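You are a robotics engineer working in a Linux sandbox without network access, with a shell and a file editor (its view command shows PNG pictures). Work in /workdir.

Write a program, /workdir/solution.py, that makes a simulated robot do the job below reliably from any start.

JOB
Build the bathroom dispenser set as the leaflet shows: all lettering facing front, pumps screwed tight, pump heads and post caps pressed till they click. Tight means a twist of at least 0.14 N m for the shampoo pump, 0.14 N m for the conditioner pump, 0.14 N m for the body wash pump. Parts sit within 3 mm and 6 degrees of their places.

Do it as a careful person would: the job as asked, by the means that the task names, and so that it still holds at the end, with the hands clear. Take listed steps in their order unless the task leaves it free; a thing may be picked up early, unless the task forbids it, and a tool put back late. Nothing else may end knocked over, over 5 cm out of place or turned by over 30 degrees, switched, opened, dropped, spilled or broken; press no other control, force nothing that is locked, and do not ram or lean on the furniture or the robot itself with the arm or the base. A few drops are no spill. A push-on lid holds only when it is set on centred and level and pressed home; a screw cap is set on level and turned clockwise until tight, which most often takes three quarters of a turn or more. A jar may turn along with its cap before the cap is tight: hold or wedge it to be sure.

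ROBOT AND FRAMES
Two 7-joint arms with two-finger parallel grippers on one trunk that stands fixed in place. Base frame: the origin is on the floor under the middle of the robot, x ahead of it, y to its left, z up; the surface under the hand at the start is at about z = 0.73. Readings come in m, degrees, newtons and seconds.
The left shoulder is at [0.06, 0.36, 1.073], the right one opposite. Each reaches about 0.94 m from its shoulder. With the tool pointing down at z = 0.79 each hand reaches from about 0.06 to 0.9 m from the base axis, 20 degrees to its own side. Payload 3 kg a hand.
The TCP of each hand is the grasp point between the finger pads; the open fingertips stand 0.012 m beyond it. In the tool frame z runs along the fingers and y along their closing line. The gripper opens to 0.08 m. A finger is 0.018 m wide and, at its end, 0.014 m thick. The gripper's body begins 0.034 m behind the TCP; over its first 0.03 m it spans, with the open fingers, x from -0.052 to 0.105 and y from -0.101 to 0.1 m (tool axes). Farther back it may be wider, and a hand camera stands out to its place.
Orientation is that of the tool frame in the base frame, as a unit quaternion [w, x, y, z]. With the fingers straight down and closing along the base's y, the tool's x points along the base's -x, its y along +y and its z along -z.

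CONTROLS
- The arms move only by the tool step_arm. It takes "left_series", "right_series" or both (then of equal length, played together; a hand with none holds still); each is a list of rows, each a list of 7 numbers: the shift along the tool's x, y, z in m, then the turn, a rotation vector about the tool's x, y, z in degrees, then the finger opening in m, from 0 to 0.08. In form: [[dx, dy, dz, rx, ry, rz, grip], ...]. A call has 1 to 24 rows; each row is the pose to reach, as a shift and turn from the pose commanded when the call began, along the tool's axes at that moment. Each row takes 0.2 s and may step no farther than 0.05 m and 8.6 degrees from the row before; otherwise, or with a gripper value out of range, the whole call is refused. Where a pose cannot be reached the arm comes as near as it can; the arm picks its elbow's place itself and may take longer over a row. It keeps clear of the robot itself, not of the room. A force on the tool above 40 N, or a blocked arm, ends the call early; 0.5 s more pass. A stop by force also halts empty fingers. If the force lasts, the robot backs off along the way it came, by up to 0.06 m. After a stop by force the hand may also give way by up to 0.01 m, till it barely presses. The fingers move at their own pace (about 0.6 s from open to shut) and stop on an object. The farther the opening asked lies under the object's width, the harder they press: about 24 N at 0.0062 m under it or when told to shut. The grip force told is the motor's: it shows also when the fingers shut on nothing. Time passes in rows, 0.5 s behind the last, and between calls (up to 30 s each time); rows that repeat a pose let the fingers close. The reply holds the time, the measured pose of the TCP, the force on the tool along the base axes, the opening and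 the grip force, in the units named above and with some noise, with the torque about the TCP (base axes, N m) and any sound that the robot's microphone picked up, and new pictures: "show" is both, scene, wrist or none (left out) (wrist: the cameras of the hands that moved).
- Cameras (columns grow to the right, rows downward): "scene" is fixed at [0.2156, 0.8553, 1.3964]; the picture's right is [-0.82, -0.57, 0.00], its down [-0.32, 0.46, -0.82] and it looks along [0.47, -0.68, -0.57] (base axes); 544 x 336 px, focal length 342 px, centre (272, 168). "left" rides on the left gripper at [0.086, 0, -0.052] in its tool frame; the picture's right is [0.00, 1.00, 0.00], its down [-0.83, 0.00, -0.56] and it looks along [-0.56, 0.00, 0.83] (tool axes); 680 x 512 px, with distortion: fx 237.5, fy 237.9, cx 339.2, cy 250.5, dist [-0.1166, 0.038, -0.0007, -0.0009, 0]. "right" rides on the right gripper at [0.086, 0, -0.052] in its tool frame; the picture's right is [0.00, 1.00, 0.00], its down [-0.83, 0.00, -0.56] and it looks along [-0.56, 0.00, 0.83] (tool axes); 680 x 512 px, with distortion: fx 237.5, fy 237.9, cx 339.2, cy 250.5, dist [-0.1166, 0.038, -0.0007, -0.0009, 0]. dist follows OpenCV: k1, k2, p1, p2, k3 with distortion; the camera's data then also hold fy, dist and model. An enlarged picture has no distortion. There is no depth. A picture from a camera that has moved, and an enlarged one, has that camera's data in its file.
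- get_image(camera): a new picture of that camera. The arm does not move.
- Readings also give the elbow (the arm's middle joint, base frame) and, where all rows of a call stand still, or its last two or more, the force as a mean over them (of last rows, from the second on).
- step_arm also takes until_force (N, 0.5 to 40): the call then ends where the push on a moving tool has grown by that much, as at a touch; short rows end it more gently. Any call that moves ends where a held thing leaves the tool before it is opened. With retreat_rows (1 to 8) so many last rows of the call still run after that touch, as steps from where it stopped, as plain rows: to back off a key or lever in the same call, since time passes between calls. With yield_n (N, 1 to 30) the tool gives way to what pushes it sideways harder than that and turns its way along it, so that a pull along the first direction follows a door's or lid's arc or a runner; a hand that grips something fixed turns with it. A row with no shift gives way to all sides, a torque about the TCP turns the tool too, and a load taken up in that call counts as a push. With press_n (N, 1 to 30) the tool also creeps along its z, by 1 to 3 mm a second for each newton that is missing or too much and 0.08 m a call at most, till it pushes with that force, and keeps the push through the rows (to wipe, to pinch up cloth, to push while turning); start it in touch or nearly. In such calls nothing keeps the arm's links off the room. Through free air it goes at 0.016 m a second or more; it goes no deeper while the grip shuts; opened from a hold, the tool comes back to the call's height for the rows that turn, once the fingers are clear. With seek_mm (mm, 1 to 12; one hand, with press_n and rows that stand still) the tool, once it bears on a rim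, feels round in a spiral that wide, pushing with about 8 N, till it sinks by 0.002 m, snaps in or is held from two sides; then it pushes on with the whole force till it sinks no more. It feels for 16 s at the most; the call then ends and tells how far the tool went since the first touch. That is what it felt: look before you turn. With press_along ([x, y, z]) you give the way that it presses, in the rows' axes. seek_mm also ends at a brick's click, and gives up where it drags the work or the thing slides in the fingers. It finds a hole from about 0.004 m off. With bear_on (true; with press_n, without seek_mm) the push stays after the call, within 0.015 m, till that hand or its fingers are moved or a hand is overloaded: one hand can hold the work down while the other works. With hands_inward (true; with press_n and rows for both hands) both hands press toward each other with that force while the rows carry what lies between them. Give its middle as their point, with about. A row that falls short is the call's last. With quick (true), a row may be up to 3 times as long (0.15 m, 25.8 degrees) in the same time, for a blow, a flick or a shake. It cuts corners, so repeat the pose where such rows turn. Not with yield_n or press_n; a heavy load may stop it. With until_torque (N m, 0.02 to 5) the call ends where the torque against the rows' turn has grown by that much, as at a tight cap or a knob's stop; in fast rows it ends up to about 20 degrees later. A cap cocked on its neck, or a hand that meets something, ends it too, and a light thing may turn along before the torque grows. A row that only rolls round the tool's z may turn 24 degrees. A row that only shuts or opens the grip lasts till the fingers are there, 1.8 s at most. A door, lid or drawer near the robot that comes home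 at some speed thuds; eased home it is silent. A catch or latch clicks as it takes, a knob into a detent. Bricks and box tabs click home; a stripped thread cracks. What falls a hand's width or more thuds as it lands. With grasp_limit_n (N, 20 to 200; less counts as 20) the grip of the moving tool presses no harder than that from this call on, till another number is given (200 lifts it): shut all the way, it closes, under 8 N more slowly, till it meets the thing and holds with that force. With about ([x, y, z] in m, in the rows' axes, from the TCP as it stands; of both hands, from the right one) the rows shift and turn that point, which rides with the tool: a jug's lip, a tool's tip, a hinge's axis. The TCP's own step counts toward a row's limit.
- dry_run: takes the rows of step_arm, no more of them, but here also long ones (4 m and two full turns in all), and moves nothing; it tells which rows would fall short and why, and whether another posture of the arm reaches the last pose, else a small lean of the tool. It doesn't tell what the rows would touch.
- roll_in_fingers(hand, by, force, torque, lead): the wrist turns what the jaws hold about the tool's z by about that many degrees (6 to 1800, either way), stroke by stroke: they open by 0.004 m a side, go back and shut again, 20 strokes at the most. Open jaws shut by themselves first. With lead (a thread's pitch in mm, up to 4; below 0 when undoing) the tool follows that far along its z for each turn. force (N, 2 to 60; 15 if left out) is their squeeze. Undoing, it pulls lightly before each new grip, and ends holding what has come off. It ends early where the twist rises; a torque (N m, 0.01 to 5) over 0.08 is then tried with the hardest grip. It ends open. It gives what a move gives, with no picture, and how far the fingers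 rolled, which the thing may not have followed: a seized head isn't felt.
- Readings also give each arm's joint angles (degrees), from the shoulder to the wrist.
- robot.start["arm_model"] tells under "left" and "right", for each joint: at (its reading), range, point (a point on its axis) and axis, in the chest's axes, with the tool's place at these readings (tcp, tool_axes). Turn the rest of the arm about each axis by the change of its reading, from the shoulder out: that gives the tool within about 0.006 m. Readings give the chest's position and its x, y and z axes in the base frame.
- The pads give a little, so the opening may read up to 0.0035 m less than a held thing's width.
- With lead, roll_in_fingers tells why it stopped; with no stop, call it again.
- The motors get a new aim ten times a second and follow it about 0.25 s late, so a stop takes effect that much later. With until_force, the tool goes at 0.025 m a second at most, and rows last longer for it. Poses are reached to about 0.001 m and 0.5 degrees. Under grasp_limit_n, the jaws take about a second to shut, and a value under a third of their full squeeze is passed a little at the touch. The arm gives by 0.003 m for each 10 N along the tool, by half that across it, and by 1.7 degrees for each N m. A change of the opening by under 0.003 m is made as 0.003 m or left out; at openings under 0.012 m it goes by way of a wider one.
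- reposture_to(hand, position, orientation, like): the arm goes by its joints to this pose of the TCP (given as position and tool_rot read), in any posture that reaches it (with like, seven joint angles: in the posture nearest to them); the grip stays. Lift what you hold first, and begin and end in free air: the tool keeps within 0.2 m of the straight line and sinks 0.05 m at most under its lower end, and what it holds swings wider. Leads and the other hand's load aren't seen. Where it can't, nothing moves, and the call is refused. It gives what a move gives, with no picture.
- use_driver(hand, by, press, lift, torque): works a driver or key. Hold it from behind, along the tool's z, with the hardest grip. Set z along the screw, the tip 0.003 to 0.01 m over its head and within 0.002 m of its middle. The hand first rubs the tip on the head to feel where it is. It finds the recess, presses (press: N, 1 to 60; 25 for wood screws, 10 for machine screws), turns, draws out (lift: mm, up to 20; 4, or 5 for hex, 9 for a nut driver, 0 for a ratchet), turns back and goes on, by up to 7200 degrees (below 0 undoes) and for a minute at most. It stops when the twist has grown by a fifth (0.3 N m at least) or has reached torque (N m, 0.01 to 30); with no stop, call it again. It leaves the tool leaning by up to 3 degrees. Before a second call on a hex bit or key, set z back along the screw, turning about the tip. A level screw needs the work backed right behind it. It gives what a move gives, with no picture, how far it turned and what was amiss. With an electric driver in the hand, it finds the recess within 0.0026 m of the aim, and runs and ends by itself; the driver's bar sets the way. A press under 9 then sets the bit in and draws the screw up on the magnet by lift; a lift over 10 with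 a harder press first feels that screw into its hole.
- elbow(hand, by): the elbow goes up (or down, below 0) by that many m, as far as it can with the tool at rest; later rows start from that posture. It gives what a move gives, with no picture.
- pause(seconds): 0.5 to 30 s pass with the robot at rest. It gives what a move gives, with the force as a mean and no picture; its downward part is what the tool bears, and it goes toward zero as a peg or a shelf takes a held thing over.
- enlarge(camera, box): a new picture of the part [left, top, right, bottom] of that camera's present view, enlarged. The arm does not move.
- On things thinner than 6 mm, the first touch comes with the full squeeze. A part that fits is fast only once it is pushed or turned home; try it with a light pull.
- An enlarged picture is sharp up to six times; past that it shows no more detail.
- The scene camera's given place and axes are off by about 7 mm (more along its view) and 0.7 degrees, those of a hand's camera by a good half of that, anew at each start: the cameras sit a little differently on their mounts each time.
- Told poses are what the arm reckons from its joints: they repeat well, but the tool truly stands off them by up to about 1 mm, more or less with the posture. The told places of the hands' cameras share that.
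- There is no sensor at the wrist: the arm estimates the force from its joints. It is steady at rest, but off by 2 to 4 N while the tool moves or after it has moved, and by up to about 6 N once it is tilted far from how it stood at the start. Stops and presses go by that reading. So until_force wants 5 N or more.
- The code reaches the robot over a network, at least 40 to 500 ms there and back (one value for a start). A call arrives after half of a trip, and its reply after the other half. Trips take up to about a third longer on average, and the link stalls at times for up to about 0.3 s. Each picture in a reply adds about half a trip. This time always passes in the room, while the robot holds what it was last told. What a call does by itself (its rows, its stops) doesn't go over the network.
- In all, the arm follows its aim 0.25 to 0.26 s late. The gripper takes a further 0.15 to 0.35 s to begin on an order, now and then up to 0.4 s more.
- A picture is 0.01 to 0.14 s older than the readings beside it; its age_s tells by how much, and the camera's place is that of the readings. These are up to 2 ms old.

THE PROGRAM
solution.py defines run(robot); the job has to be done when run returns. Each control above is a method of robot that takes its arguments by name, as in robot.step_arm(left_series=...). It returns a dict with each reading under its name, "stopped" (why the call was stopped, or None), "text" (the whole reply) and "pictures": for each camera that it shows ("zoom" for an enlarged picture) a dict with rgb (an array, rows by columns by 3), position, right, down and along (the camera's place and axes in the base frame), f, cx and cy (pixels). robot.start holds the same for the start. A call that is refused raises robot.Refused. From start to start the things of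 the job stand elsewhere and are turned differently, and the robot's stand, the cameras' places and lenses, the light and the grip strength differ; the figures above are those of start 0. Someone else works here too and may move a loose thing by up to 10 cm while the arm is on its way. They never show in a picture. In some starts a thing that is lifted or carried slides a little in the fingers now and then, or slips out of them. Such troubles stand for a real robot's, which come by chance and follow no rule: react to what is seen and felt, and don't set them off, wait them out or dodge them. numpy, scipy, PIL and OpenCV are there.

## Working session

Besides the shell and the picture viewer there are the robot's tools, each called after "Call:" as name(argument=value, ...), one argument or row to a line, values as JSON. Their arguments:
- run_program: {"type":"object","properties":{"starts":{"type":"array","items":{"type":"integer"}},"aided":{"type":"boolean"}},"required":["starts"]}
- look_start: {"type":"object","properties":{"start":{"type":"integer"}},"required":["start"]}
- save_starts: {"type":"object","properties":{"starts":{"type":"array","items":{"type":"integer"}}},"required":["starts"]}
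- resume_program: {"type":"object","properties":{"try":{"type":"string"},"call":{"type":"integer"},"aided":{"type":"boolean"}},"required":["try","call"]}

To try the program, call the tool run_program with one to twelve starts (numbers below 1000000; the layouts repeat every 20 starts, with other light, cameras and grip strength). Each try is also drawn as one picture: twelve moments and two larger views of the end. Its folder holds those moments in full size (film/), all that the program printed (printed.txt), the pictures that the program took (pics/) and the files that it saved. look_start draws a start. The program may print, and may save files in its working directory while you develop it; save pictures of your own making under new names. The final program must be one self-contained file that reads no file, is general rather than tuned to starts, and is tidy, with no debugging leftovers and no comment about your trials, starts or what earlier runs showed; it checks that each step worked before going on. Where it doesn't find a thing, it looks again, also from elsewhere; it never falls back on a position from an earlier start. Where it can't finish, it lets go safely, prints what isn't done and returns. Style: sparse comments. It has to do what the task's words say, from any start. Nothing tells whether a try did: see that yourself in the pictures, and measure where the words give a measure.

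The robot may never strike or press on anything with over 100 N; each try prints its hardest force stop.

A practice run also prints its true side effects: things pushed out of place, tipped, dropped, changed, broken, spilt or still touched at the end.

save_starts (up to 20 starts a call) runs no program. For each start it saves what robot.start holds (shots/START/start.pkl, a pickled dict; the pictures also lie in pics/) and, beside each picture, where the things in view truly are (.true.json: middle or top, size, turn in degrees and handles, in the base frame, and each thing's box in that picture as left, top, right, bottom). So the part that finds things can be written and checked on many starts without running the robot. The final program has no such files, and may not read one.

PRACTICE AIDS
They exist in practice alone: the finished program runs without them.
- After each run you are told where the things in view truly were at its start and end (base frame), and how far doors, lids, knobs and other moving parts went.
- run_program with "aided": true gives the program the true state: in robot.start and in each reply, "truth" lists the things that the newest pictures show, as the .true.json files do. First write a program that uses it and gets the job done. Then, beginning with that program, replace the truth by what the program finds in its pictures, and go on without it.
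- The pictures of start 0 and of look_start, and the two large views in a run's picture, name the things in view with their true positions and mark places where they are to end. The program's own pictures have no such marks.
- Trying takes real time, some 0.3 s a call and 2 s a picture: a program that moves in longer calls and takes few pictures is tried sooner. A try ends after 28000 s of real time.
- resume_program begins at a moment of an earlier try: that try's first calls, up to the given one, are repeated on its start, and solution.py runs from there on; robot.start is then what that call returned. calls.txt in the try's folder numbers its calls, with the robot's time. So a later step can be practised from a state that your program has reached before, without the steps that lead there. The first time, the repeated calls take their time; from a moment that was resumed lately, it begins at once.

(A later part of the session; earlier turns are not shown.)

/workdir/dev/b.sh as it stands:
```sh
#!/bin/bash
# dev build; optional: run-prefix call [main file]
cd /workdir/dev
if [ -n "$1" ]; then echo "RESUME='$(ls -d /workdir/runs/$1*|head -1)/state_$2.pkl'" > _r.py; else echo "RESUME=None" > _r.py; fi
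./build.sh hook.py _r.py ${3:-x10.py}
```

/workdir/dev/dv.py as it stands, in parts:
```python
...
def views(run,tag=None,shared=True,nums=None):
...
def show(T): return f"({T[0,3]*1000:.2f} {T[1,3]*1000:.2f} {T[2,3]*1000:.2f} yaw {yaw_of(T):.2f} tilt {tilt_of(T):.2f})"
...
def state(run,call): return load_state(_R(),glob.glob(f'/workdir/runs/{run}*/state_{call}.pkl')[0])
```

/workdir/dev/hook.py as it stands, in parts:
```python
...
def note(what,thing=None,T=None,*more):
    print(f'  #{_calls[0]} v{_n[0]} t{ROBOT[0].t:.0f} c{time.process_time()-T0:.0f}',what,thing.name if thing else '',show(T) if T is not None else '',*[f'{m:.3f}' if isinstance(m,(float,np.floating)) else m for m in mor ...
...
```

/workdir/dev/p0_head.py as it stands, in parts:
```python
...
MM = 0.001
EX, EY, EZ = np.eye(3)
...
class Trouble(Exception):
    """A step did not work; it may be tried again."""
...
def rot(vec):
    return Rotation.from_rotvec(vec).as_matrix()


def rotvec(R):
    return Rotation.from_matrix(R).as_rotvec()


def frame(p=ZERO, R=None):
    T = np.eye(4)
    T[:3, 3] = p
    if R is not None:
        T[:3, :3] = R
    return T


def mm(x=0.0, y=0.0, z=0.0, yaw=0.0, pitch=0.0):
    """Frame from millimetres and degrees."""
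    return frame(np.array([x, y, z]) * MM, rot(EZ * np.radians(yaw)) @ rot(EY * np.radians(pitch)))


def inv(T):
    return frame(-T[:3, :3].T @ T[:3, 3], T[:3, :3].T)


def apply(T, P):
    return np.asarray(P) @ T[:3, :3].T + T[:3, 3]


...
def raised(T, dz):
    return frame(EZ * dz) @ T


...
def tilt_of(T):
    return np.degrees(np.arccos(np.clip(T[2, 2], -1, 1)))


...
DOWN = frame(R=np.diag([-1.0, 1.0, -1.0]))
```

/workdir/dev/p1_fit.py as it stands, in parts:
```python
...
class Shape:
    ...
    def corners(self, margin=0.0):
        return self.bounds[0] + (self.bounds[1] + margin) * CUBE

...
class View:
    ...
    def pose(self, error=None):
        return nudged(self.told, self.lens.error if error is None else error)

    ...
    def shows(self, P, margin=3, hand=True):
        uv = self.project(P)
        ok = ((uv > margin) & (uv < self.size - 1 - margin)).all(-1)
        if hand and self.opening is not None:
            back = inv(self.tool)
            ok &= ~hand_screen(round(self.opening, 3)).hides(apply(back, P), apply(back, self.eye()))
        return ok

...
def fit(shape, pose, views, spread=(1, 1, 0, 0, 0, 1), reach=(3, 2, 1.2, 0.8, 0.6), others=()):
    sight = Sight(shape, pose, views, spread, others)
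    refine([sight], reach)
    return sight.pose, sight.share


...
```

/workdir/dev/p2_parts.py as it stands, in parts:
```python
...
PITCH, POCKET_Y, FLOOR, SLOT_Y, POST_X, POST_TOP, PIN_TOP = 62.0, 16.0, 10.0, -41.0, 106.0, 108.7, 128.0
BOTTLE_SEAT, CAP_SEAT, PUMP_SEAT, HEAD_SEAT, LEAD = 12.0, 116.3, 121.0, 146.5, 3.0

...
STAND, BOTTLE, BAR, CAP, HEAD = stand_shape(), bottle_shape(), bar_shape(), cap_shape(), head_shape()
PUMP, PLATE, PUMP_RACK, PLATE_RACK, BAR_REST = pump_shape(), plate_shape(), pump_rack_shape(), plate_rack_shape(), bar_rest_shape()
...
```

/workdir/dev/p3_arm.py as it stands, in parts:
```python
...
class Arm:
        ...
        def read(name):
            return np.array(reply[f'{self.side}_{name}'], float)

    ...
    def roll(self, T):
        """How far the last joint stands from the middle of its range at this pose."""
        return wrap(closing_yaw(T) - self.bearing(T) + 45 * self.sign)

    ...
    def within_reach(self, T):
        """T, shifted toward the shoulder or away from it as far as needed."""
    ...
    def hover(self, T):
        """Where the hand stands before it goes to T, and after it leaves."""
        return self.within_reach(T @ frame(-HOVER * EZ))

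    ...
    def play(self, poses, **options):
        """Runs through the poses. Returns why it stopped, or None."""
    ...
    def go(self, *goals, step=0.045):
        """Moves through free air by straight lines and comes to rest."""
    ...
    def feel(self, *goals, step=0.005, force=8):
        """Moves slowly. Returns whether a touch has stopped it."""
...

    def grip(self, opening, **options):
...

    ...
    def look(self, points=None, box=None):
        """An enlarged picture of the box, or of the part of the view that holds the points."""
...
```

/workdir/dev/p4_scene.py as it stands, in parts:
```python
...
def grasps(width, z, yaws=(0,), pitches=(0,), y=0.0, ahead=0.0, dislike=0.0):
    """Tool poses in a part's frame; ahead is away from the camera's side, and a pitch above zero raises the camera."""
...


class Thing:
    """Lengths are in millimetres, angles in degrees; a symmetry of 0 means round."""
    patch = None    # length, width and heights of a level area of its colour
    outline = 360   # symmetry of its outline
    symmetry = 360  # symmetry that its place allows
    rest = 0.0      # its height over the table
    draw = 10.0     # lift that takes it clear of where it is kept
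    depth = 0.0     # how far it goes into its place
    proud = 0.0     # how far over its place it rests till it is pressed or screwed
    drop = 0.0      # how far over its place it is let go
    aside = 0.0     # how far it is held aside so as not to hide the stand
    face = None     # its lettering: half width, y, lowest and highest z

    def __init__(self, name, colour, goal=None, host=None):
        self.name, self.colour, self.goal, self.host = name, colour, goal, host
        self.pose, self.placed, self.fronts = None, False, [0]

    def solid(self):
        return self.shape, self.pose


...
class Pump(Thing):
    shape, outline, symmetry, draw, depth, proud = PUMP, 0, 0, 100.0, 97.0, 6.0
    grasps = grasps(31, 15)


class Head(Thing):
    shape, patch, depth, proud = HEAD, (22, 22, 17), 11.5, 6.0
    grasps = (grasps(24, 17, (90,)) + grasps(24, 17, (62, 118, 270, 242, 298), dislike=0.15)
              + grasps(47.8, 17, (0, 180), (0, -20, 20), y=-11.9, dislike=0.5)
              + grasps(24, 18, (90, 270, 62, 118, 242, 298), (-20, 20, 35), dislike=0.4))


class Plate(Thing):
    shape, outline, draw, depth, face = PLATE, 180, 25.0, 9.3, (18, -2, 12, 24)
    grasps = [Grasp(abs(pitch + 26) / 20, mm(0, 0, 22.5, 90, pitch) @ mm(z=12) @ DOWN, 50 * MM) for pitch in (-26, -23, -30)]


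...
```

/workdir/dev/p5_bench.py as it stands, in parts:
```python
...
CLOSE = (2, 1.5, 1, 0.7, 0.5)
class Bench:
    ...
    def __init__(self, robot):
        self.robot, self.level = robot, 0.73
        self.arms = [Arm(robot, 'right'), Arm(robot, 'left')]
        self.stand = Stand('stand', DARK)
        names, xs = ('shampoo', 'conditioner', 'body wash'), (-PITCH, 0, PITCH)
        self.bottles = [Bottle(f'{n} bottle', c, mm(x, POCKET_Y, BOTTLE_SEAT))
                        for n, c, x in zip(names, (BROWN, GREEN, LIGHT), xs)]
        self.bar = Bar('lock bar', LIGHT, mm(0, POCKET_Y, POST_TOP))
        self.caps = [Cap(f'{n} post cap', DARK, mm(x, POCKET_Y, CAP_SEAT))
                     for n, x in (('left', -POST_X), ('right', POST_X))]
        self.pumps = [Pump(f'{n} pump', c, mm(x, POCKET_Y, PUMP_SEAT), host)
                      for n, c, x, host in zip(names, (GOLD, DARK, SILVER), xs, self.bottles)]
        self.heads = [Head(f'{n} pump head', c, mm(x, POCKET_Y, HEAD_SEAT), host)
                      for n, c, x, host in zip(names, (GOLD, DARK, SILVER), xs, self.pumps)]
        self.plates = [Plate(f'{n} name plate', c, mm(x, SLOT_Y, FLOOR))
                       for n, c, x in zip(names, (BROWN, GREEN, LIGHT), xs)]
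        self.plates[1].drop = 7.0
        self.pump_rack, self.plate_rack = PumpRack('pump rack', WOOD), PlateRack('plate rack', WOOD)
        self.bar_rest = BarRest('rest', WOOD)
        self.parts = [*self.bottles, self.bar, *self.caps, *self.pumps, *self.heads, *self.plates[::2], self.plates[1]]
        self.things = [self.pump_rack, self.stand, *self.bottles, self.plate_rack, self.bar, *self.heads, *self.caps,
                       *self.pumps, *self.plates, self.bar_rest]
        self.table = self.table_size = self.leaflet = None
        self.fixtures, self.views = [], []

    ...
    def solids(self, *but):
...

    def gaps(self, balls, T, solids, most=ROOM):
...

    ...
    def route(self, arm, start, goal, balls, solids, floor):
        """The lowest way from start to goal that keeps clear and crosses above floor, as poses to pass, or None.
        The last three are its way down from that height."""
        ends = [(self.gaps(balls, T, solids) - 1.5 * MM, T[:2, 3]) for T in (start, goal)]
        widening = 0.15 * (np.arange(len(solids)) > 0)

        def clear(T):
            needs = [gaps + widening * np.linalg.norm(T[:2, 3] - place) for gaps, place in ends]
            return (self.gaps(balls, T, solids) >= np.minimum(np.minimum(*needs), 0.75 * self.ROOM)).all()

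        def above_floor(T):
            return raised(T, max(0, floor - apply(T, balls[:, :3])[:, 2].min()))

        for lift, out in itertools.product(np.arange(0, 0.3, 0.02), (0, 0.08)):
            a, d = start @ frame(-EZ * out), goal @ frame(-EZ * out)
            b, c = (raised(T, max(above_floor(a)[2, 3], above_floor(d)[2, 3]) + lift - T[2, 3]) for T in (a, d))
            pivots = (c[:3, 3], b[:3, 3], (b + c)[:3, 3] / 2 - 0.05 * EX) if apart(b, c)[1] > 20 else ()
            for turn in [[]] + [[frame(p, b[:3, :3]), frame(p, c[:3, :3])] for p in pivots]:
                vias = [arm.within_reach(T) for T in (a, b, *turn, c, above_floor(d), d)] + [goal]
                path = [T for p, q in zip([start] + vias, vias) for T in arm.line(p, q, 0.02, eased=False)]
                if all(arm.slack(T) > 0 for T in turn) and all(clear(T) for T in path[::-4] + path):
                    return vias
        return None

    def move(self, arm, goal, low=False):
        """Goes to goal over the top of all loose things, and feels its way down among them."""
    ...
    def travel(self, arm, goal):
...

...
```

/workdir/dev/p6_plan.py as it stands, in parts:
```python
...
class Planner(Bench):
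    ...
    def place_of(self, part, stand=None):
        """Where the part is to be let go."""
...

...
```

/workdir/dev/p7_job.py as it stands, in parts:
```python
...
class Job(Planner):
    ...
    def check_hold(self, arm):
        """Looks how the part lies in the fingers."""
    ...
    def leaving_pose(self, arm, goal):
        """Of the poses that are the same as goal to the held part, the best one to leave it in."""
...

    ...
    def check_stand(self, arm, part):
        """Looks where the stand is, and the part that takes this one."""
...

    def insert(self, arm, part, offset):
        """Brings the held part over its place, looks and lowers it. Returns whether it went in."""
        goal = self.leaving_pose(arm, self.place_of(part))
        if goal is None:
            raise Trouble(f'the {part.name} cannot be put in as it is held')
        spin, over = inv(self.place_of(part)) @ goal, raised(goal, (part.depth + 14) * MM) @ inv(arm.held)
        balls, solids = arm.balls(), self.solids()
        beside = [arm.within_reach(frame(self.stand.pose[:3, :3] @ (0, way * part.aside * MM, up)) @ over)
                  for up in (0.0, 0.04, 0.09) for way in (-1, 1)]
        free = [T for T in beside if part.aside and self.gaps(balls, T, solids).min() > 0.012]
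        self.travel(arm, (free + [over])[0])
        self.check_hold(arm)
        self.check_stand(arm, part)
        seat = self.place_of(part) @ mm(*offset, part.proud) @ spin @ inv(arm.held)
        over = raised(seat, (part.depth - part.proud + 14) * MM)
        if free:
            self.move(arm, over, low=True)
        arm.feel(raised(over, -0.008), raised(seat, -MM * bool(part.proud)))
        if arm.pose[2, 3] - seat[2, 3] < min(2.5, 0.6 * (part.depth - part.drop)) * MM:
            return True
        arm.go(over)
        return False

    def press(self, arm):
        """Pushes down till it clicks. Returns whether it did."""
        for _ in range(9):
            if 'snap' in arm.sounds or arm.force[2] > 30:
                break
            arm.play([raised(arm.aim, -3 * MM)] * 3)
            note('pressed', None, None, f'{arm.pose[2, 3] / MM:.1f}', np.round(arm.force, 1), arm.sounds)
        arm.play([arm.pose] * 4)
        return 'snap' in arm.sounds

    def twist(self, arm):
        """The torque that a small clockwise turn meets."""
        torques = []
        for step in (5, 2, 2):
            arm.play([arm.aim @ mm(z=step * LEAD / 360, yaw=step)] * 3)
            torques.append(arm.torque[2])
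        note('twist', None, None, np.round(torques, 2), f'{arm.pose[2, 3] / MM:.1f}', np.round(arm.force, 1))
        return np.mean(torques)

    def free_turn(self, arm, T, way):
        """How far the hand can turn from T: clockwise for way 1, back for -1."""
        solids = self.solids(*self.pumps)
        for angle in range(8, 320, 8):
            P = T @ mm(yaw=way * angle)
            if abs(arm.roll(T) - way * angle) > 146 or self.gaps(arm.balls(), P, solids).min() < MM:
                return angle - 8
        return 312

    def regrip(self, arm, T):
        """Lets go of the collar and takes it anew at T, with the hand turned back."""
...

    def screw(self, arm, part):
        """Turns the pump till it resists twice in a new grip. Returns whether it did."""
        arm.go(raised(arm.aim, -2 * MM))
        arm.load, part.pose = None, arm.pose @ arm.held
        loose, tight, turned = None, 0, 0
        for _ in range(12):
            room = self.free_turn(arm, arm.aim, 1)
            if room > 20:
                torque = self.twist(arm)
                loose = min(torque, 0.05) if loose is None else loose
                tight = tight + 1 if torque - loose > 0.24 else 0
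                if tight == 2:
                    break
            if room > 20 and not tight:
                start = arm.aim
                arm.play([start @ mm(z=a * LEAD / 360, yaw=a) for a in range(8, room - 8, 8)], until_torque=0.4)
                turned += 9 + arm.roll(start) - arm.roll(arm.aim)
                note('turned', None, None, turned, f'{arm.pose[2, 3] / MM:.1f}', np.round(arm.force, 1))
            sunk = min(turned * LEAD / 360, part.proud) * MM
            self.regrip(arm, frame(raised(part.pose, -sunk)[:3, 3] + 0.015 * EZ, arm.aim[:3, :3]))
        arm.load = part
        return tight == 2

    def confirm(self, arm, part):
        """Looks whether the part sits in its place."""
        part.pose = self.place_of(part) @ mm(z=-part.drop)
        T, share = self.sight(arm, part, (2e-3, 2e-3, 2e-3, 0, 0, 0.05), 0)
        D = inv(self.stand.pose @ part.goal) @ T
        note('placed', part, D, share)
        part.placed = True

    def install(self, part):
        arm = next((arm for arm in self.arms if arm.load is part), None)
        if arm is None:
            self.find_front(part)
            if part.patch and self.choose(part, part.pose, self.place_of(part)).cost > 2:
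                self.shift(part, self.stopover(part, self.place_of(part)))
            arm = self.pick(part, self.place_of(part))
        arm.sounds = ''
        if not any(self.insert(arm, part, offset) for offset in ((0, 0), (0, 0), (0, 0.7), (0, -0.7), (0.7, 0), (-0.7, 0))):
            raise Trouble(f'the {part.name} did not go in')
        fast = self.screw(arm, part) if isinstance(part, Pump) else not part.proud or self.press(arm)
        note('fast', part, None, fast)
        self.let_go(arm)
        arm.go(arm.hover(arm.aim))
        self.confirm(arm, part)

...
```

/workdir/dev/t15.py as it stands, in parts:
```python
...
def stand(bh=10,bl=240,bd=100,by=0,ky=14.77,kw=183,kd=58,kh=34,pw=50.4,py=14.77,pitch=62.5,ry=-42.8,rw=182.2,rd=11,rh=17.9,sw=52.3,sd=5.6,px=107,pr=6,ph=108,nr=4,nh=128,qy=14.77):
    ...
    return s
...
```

```bash
cd /workdir/dev; cat > t31.py <<'EOF'
from dv import *
J=state('020',657)
V=views(20,nums=[98,103],shared=False); ims=[]
for v,part in zip(V,J.plates[::2]):
    st,q=fit(STAND,J.stand.pose,[v],(2e-3,2e-3,1e-3,0,0,.01),CLOSE,J.solids(J.stand)[1:]); print(show(st),show(J.stand.pose),q)
    for lean in (-11,0,11):
        T=J.stand.pose@mm(part.goal[0,3]*1000,SLOT_Y,12)@frame(4e-3*EZ,rot(EX*np.radians(lean)))@mm(z=-4)
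        F,q=fit(PLATE,T,[v],(2e-3,7e-4,3e-4,0.1,0,0.03),CLOSE,J.solids(part)[1:])
        D=inv(J.stand.pose)@F; print(lean,show(D),np.degrees(rotvec(D[:3,:3])).round(1),round(q,2))
EOF
python t31.py
```

```text
(606.55 29.32 731.51 yaw -83.00 tilt 0.00) (606.77 29.18 730.49 yaw -83.03 tilt 0.00) 0.8212710069254009
-11 (-62.10 -41.54 11.91 yaw 0.02 tilt 10.14) [-10.1   0.    0. ] 0.92
0 (-61.51 -40.73 12.08 yaw -0.01 tilt 2.01) [ 2. -0. -0.] 0.78
11 (-61.13 -40.26 12.04 yaw 0.01 tilt 11.05) [11.1 -0.   0. ] 0.47
(606.88 29.55 730.72 yaw -83.10 tilt 0.00) (606.77 29.18 730.49 yaw -83.03 tilt 0.00) 0.6273163974471391
-11 (61.85 -41.99 12.13 yaw -0.07 tilt 7.28) [-7.3 -0.  -0.1] 0.73
0 (61.88 -41.00 11.77 yaw -0.02 tilt 1.28) [ 1.3 -0.  -0. ] 0.92
11 (62.22 -40.26 12.05 yaw -0.03 tilt 9.63) [ 9.6  0.  -0. ] 0.47
```

```bash
cd /workdir/dev; cat > ed.py <<'EOF'
def sub(f,a,b,n=1):
    s=open(f).read(); assert s.count(a)>=1,(f,a); open(f,'w').write(s.replace(a,b,n))
def between(f,a,b,new):
    s=open(f).read(); i=s.index(a); j=s.index(b,i) if b else len(s); open(f,'w').write(s[:i]+new+s[j:])
EOF
cat > snap.sh <<'EOF'
#!/bin/bash
d=/workdir/dev/old/$(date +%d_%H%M); mkdir -p $d; cp /workdir/dev/p[0-9]*_*.py /workdir/dev/hook.py $d
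EOF
chmod +x snap.sh; ./snap.sh; python - <<'EOF'
from ed import *
sub('p2_parts.py','BOTTLE_SEAT, CAP_SEAT, PUMP_SEAT, HEAD_SEAT, LEAD = 12.0, 116.3, 121.0, 146.5, 3.0','SEAT, CAP_SEAT, PUMP_SEAT, HEAD_SEAT, LEAD = 12.0, 116.3, 121.0, 147.5, 3.0')
sub('p5_bench.py','BOTTLE_SEAT','SEAT'); sub('p5_bench.py','mm(x, SLOT_Y, FLOOR)','mm(x, SLOT_Y, SEAT)'); sub('p5_bench.py','drop = 7.0','drop = 5.0')
sub('p5_bench.py','ends = [(self.gaps(balls, T, solids) - 1.5 * MM, T[:2, 3]) for T in (start, goal)]','ends = [(0.7 * self.gaps(balls, T, solids, 0.03) - 1.5 * MM, T[:2, 3]) for T in (start, goal)]')
sub('p4_scene.py','''    proud = 0.0 ''','''    rim = None      # the last part of that way, which is a close fit, if not all of it
    proud = 0.0 ''')
sub('p4_scene.py',"shape, outline, symmetry, draw, depth, proud = PUMP, 0, 0, 100.0, 97.0, 6.0","shape, outline, symmetry, draw, depth, rim, proud = PUMP, 0, 0, 100.0, 97.0, 13.0, 6.0")
sub('p4_scene.py',"HEAD, (22, 22, 17), 11.5, 6.0","HEAD, (22, 22, 17), 10.5, 6.5")
sub('p4_scene.py',"PLATE, 180, 25.0, 9.3,","PLATE, 180, 25.0, 7.3,")
between('p7_job.py','    def insert(self','    def press(self','''    def bears(self, arm, T, poses=()):
        """Goes by the poses to T. Returns whether something keeps the hand from getting down there."""
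        if arm.play([*poses, T, T, T]):
            raise Trouble(f'the {arm.side} hand met too much force')
        note('bears', None, None, np.round((arm.pose[:3, 3] - T[:3, 3]) / MM, 1), np.round(arm.force, 1), len(poses))
        return arm.pose[2, 3] - T[2, 3] > 1.4 * MM

    def lower(self, arm, seat, height):
        """Lowers the held part by light steps, and taps round for the way in where it lands on a rim."""
        for up in np.linspace(height, 0, int(np.ceil(height / 2.6)) + 1)[1:]:
            T = raised(seat, up * MM)
            if self.bears(arm, T) and arm.pose[2, 3] - seat[2, 3] > 1.8 * MM:
                T = raised(T, arm.pose[2, 3] - T[2, 3] - 2.8 * MM)
                for radius in (0.7, 1.3, 1.9, 2.5):
                    angles = np.linspace(0, 2 * np.pi, int(8 * radius) + 2)
                    taps = [mm(radius * np.cos(a), radius * np.sin(a), z) @ T for a in angles for z in (1.5, 0)]
                    if not self.bears(arm, T, taps):
                        break
                else:
                    return False
        return True

    def insert(self, arm, part):
        """Brings the held part over its place, looks and lowers it. Returns whether it went in."""
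        goal = self.leaving_pose(arm, self.place_of(part))
        if goal is None:
            raise Trouble(f'the {part.name} cannot be put in as it is held')
        spin, over = inv(self.place_of(part)) @ goal, raised(goal, (part.depth - part.drop + 12) * MM) @ inv(arm.held)
        balls, solids = arm.balls(), self.solids()
        beside = [arm.within_reach(frame(self.stand.pose[:3, :3] @ (0, way * part.aside * MM, up)) @ over)
                  for up in (0.0, 0.04, 0.09) for way in (-1, 1)]
        free = [T for T in beside if part.aside and self.gaps(balls, T, solids).min() > 0.012]
        self.travel(arm, (free + [over])[0])
        self.check_hold(arm)
        self.check_stand(arm, part)
        place = self.place_of(part) @ spin @ inv(arm.held)
        over = raised(place, (part.depth - part.drop + 12) * MM)
        height = (part.rim or part.depth) - part.drop + 2.5
        if free:
            self.move(arm, over, low=True)
        if not arm.feel(raised(over, -0.006), raised(place, height * MM)):
            if self.lower(arm, raised(place, part.proud * MM), height - part.proud):
                return True
        arm.go(raised(arm.aim, over[2, 3] - arm.aim[2, 3]))
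        return False

''')
between('p7_job.py','    def twist(self','    def free_turn','')
between('p7_job.py','    def screw(self','    def install(self','''    def screw(self, arm, part):
        """Turns the pump till the twist stops the hand three times running. Returns whether it did."""
        arm.play([raised(arm.aim, -2 * MM)] * 2)
        arm.load, part.pose = None, arm.pose @ arm.held
        stops, turned = 0, 0.0
        for _ in range(16):
            room = self.free_turn(arm, arm.aim, 1)
            if room < (48 if turned else 16):
                sunk = min(turned * LEAD / 360, part.proud)
                self.regrip(arm, frame(part.pose[:3, 3] + (15 - sunk) * MM * EZ, arm.aim[:3, :3]))
                room = self.free_turn(arm, arm.aim, 1)
            start = arm.aim
            strokes = [start @ mm(z=a * LEAD / 360, yaw=a) for a in range(8, room + 1, 8)]
            stopped = arm.play(strokes + strokes[-1:], until_torque=0.3)
            angle = arm.roll(start) - arm.roll(arm.pose)
            turned += angle
            stops = 0 if not stopped else stops + 1 if angle < 45 else 1
            note('turned', None, None, turned, f'{arm.pose[2, 3] / MM:.1f}', np.round(arm.force, 1), stops)
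            if stops == 3 or turned > 1500:
                break
        arm.load = part
        return stops == 3

    def set_upright(self, arm, plate, side):
        """Pushes a plate upright with the shut fingertips; side is 1 if it leans to the rear, else -1."""
        def tips(y, z):
            point = mm(0, side * y, z + 1.5 * side, 90, -33) @ DOWN
            return self.stand.pose @ plate.goal @ point @ mm(-9 * side, 0, -10.5 + 1.5 * side)

        arm.grip(0)
        self.travel(arm, tips(11, 36))
        arm.feel(tips(11, 26.5), tips(2, 26.5), step=0.002)
        arm.go(tips(7, 27), tips(7, 36), step=0.005)
        arm.opening = 0.06
        self.travel(arm, arm.hover(self.stand.pose @ plate.goal @ plate.grasps[0].pose))

    def inspect(self, arm, part):
        """How the part sits against its place, and the share of its outline that shows."""
        place = self.stand.pose @ part.goal
        view, others = arm.look(apply(place, part.shape.corners(0.005))), self.solids(part)[1:]
        if isinstance(part, Plate):
            guesses = [place @ frame(0.004 * EZ, rot(EX * lean)) @ mm(z=-4) for lean in (0, -0.18, 0.18)]
            spread = (2e-3, 7e-4, 5e-4, 0.1, 0, 0.03)
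        else:
            guesses, spread = [place], (2e-3, 2e-3, 2e-3, 0, 0, 0.05 * bool(part.outline))
        T, share = max((fit(part.shape, G, [view], spread, CLOSE, others) for G in guesses), key=lambda pair: pair[1])
        note('sight', part, T, share, 'placed', show(inv(place) @ T))
        return inv(place) @ T, share

    def confirm(self, arm, part):
        """Looks whether the part sits in its place."""
        D, share = self.inspect(arm, part)
        for _ in range(3):
            if isinstance(part, Plate) and share > 0.5 and tilt_of(D) > 4.5:
                self.set_upright(arm, part, np.sign(D[1, 2]))
                D, share = self.inspect(arm, part)
        part.pose = self.stand.pose @ part.goal @ D
        part.placed = True

''')
sub('p7_job.py',"self.insert(arm, part, offset) for offset in ((0, 0), (0, 0), (0, 0.7), (0, -0.7), (0.7, 0), (-0.7, 0))","self.insert(arm, part) for _ in range(3)")
EOF
./b.sh 020 363
```

```text
1725 ../solution.py
```

Call:
resume_program(
  try="020_start19",
  call=363,
  aided=true,
)

```text
start 19: the program crashed; ended at 1355 s after 245 calls; force stops 0; side effects: dispensers conditioner name is still touched; picture: runs/021_start19/film.png
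truly, at the start (base frame, m): dispenser stand middle [0.607, 0.03, 0.794], turned -83.0 degrees; shampoo bottle middle [0.682, 0.203, 0.791], turned 95.0 degrees; shampoo name plate middle [0.522, 0.322, 0.748], turned -101.0 degrees; conditioner bottle middle [0.762, 0.486, 0.791], turned 155.0 degrees; conditioner name plate middle [0.506, 0.242, 0.748], turned -101.0 degrees; body wash bottle middle [0.735, 0.02, 0.791], turned -139.0 degrees; body wash name plate middle [0.538, 0.403, 0.748], turned -101.0 degrees; lock bar middle [0.614, 0.376, 0.746], turned -82.0 degrees; shampoo pump middle [0.746, -0.178, 0.806], turned -101.0 degrees; shampoo pump head middle [0.618, -0.349, 0.74], turned -133.0 degrees; conditioner pump middle [0.735, -0.235, 0.806], turned -101.0 degrees; conditioner pump head middle [0.537, -0.175, 0.74], turned -98.0 degrees; body wash pump middle [0.725, -0.292, 0.806], turned -101.0 degrees; body wash pump head middle [0.494, -0.248, 0.74], turned -94.0 degrees; post cap middle [0.503, -0.089, 0.739], turned -101.0 degrees; post cap middle [0.546, -0.127, 0.739], turned -123.0 degrees
truly, at the end (base frame, m): dispenser stand middle [0.607, 0.03, 0.794], turned -83.0 degrees; shampoo bottle middle [0.615, 0.094, 0.803], turned -84.0 degrees; shampoo name plate middle [0.558, 0.086, 0.756], turned -83.0 degrees; conditioner bottle middle [0.623, 0.032, 0.803], turned -82.0 degrees; conditioner name plate middle [0.474, 0.451, 1.072], turned -90.0 degrees; body wash bottle middle [0.631, -0.029, 0.803], turned -83.0 degrees; body wash name plate middle [0.574, -0.037, 0.756], turned -82.0 degrees; lock bar middle [0.623, 0.033, 0.843], turned -83.0 degrees; shampoo pump middle [0.615, 0.094, 0.827], turned -127.0 degrees; shampoo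 pump head middle [0.603, 0.092, 0.888], turned -83.0 degrees; conditioner pump middle [0.623, 0.032, 0.828], turned -101.0 degrees; conditioner pump head middle [0.611, 0.031, 0.888], turned -82.0 degrees; body wash pump middle [0.631, -0.029, 0.828], turned -61.0 degrees; body wash pump head middle [0.619, -0.03, 0.888], turned -84.0 degrees; post cap middle [0.636, -0.073, 0.857], turned -104.0 degrees; post cap middle [0.61, 0.137, 0.857], turned -120.0 degrees
574.1 -37.4 741.9 y-82.5 t1.1) 0.919 placed (-0.1 0.0 -0.6 y0.4 t1.1)  | err -0.2 -0.4 -0.1 y-0.5 truetilt 0
== state 570 before conditioner name plate
  #573 v35 t1278 c22 felt   0.4 left [-1.5 -1.6 -0.5] 
  #574 v36 t1278 c22 sight conditioner name plate (506.3 241.1 733.7 y-100.3 t0.0) 0.651  | err 0.3 -0.9 -0.3 y0.7 truetilt 0
  #574 v36 t1278 c22 face conditioner name plate (506.3 241.1 733.7 y-100.3 t0.0) 0.112 2294.816 
  #574 v36 t1278 c23 pick conditioner name plate (506.3 241.1 733.7 y-100.3 t0.0) left 1.484 (-0.0 -5.3 33.3 y-90.0 t154.0) 51 
  #576 v36 t1291 c23 felt   0.4 left [-2.4 -0.8 -2.3] 
  #577 v37 t1291 c23 sight conditioner name plate (506.1 240.7 733.8 y-101.2 t0.0) 0.904  | err 0.1 -1.3 -0.2 y-0.2 truetilt 0
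  #578 v37 t1295 c23 felt   0.8 left [-2.3 -0.5 -2.1] 
  #579 v37 t1297 c23 gripped   49.000 41.100 
TROUBLE the conditioner name plate cannot be put in as it is held
  #594 v43 t1326 c28 found stand (607.3 29.7 730.5 y-82.8 t0.0) 0.830  | err 0.3 -0.3 -0.0 y0.2 truetilt 0
== state 594 before conditioner name plate
TROUBLE the conditioner name plate cannot be put in as it is held
  #608 v49 t1354 c31 found stand (607.3 29.8 730.5 y-82.8 t0.0) 0.824  | err 0.3 -0.2 -0.0 y0.2 truetilt 0
== state 608 before conditioner name plate
TROUBLE the conditioner name plate cannot be put in as it is held
Traceback (most recent call last):
  File "solution.py", line 1724, in run
    if RESUME: load_state(robot,RESUME).assemble()
               ~~~~~~~~~~~~~~~~~~~~~~~~~~~~~~~~~^^
  File "solution.py", line 1652, in assemble
    self.install(part)
    ~~~~~~~~~~~~^^^^^^
  File "solution.py", line 1719, in _install2
    save_state(self,'before '+part.name); return _install(self,part)
                                                 ~~~~~~~~^^^^^^^^^^^
  File "solution.py", line 1616, in install
    if not any(self.insert(arm, part) for _ in range(3)):
           ~~~^^^^^^^^^^^^^^^^^^^^^^^^^^^^^^^^^^^^^^^^^^
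  File "solution.py", line 1616, in <genexpr>
    if not any(self.insert(arm, part) for _ in range(3)):
               ~~~~~~~~~~~^^^^^^^^^^^
  File "solution.py", line 1503, in insert
    raise Trouble(f'the {part.name} cannot be put in as it is held')
<run_path>.Trouble: the conditioner name plate cannot be put in as it is held
```

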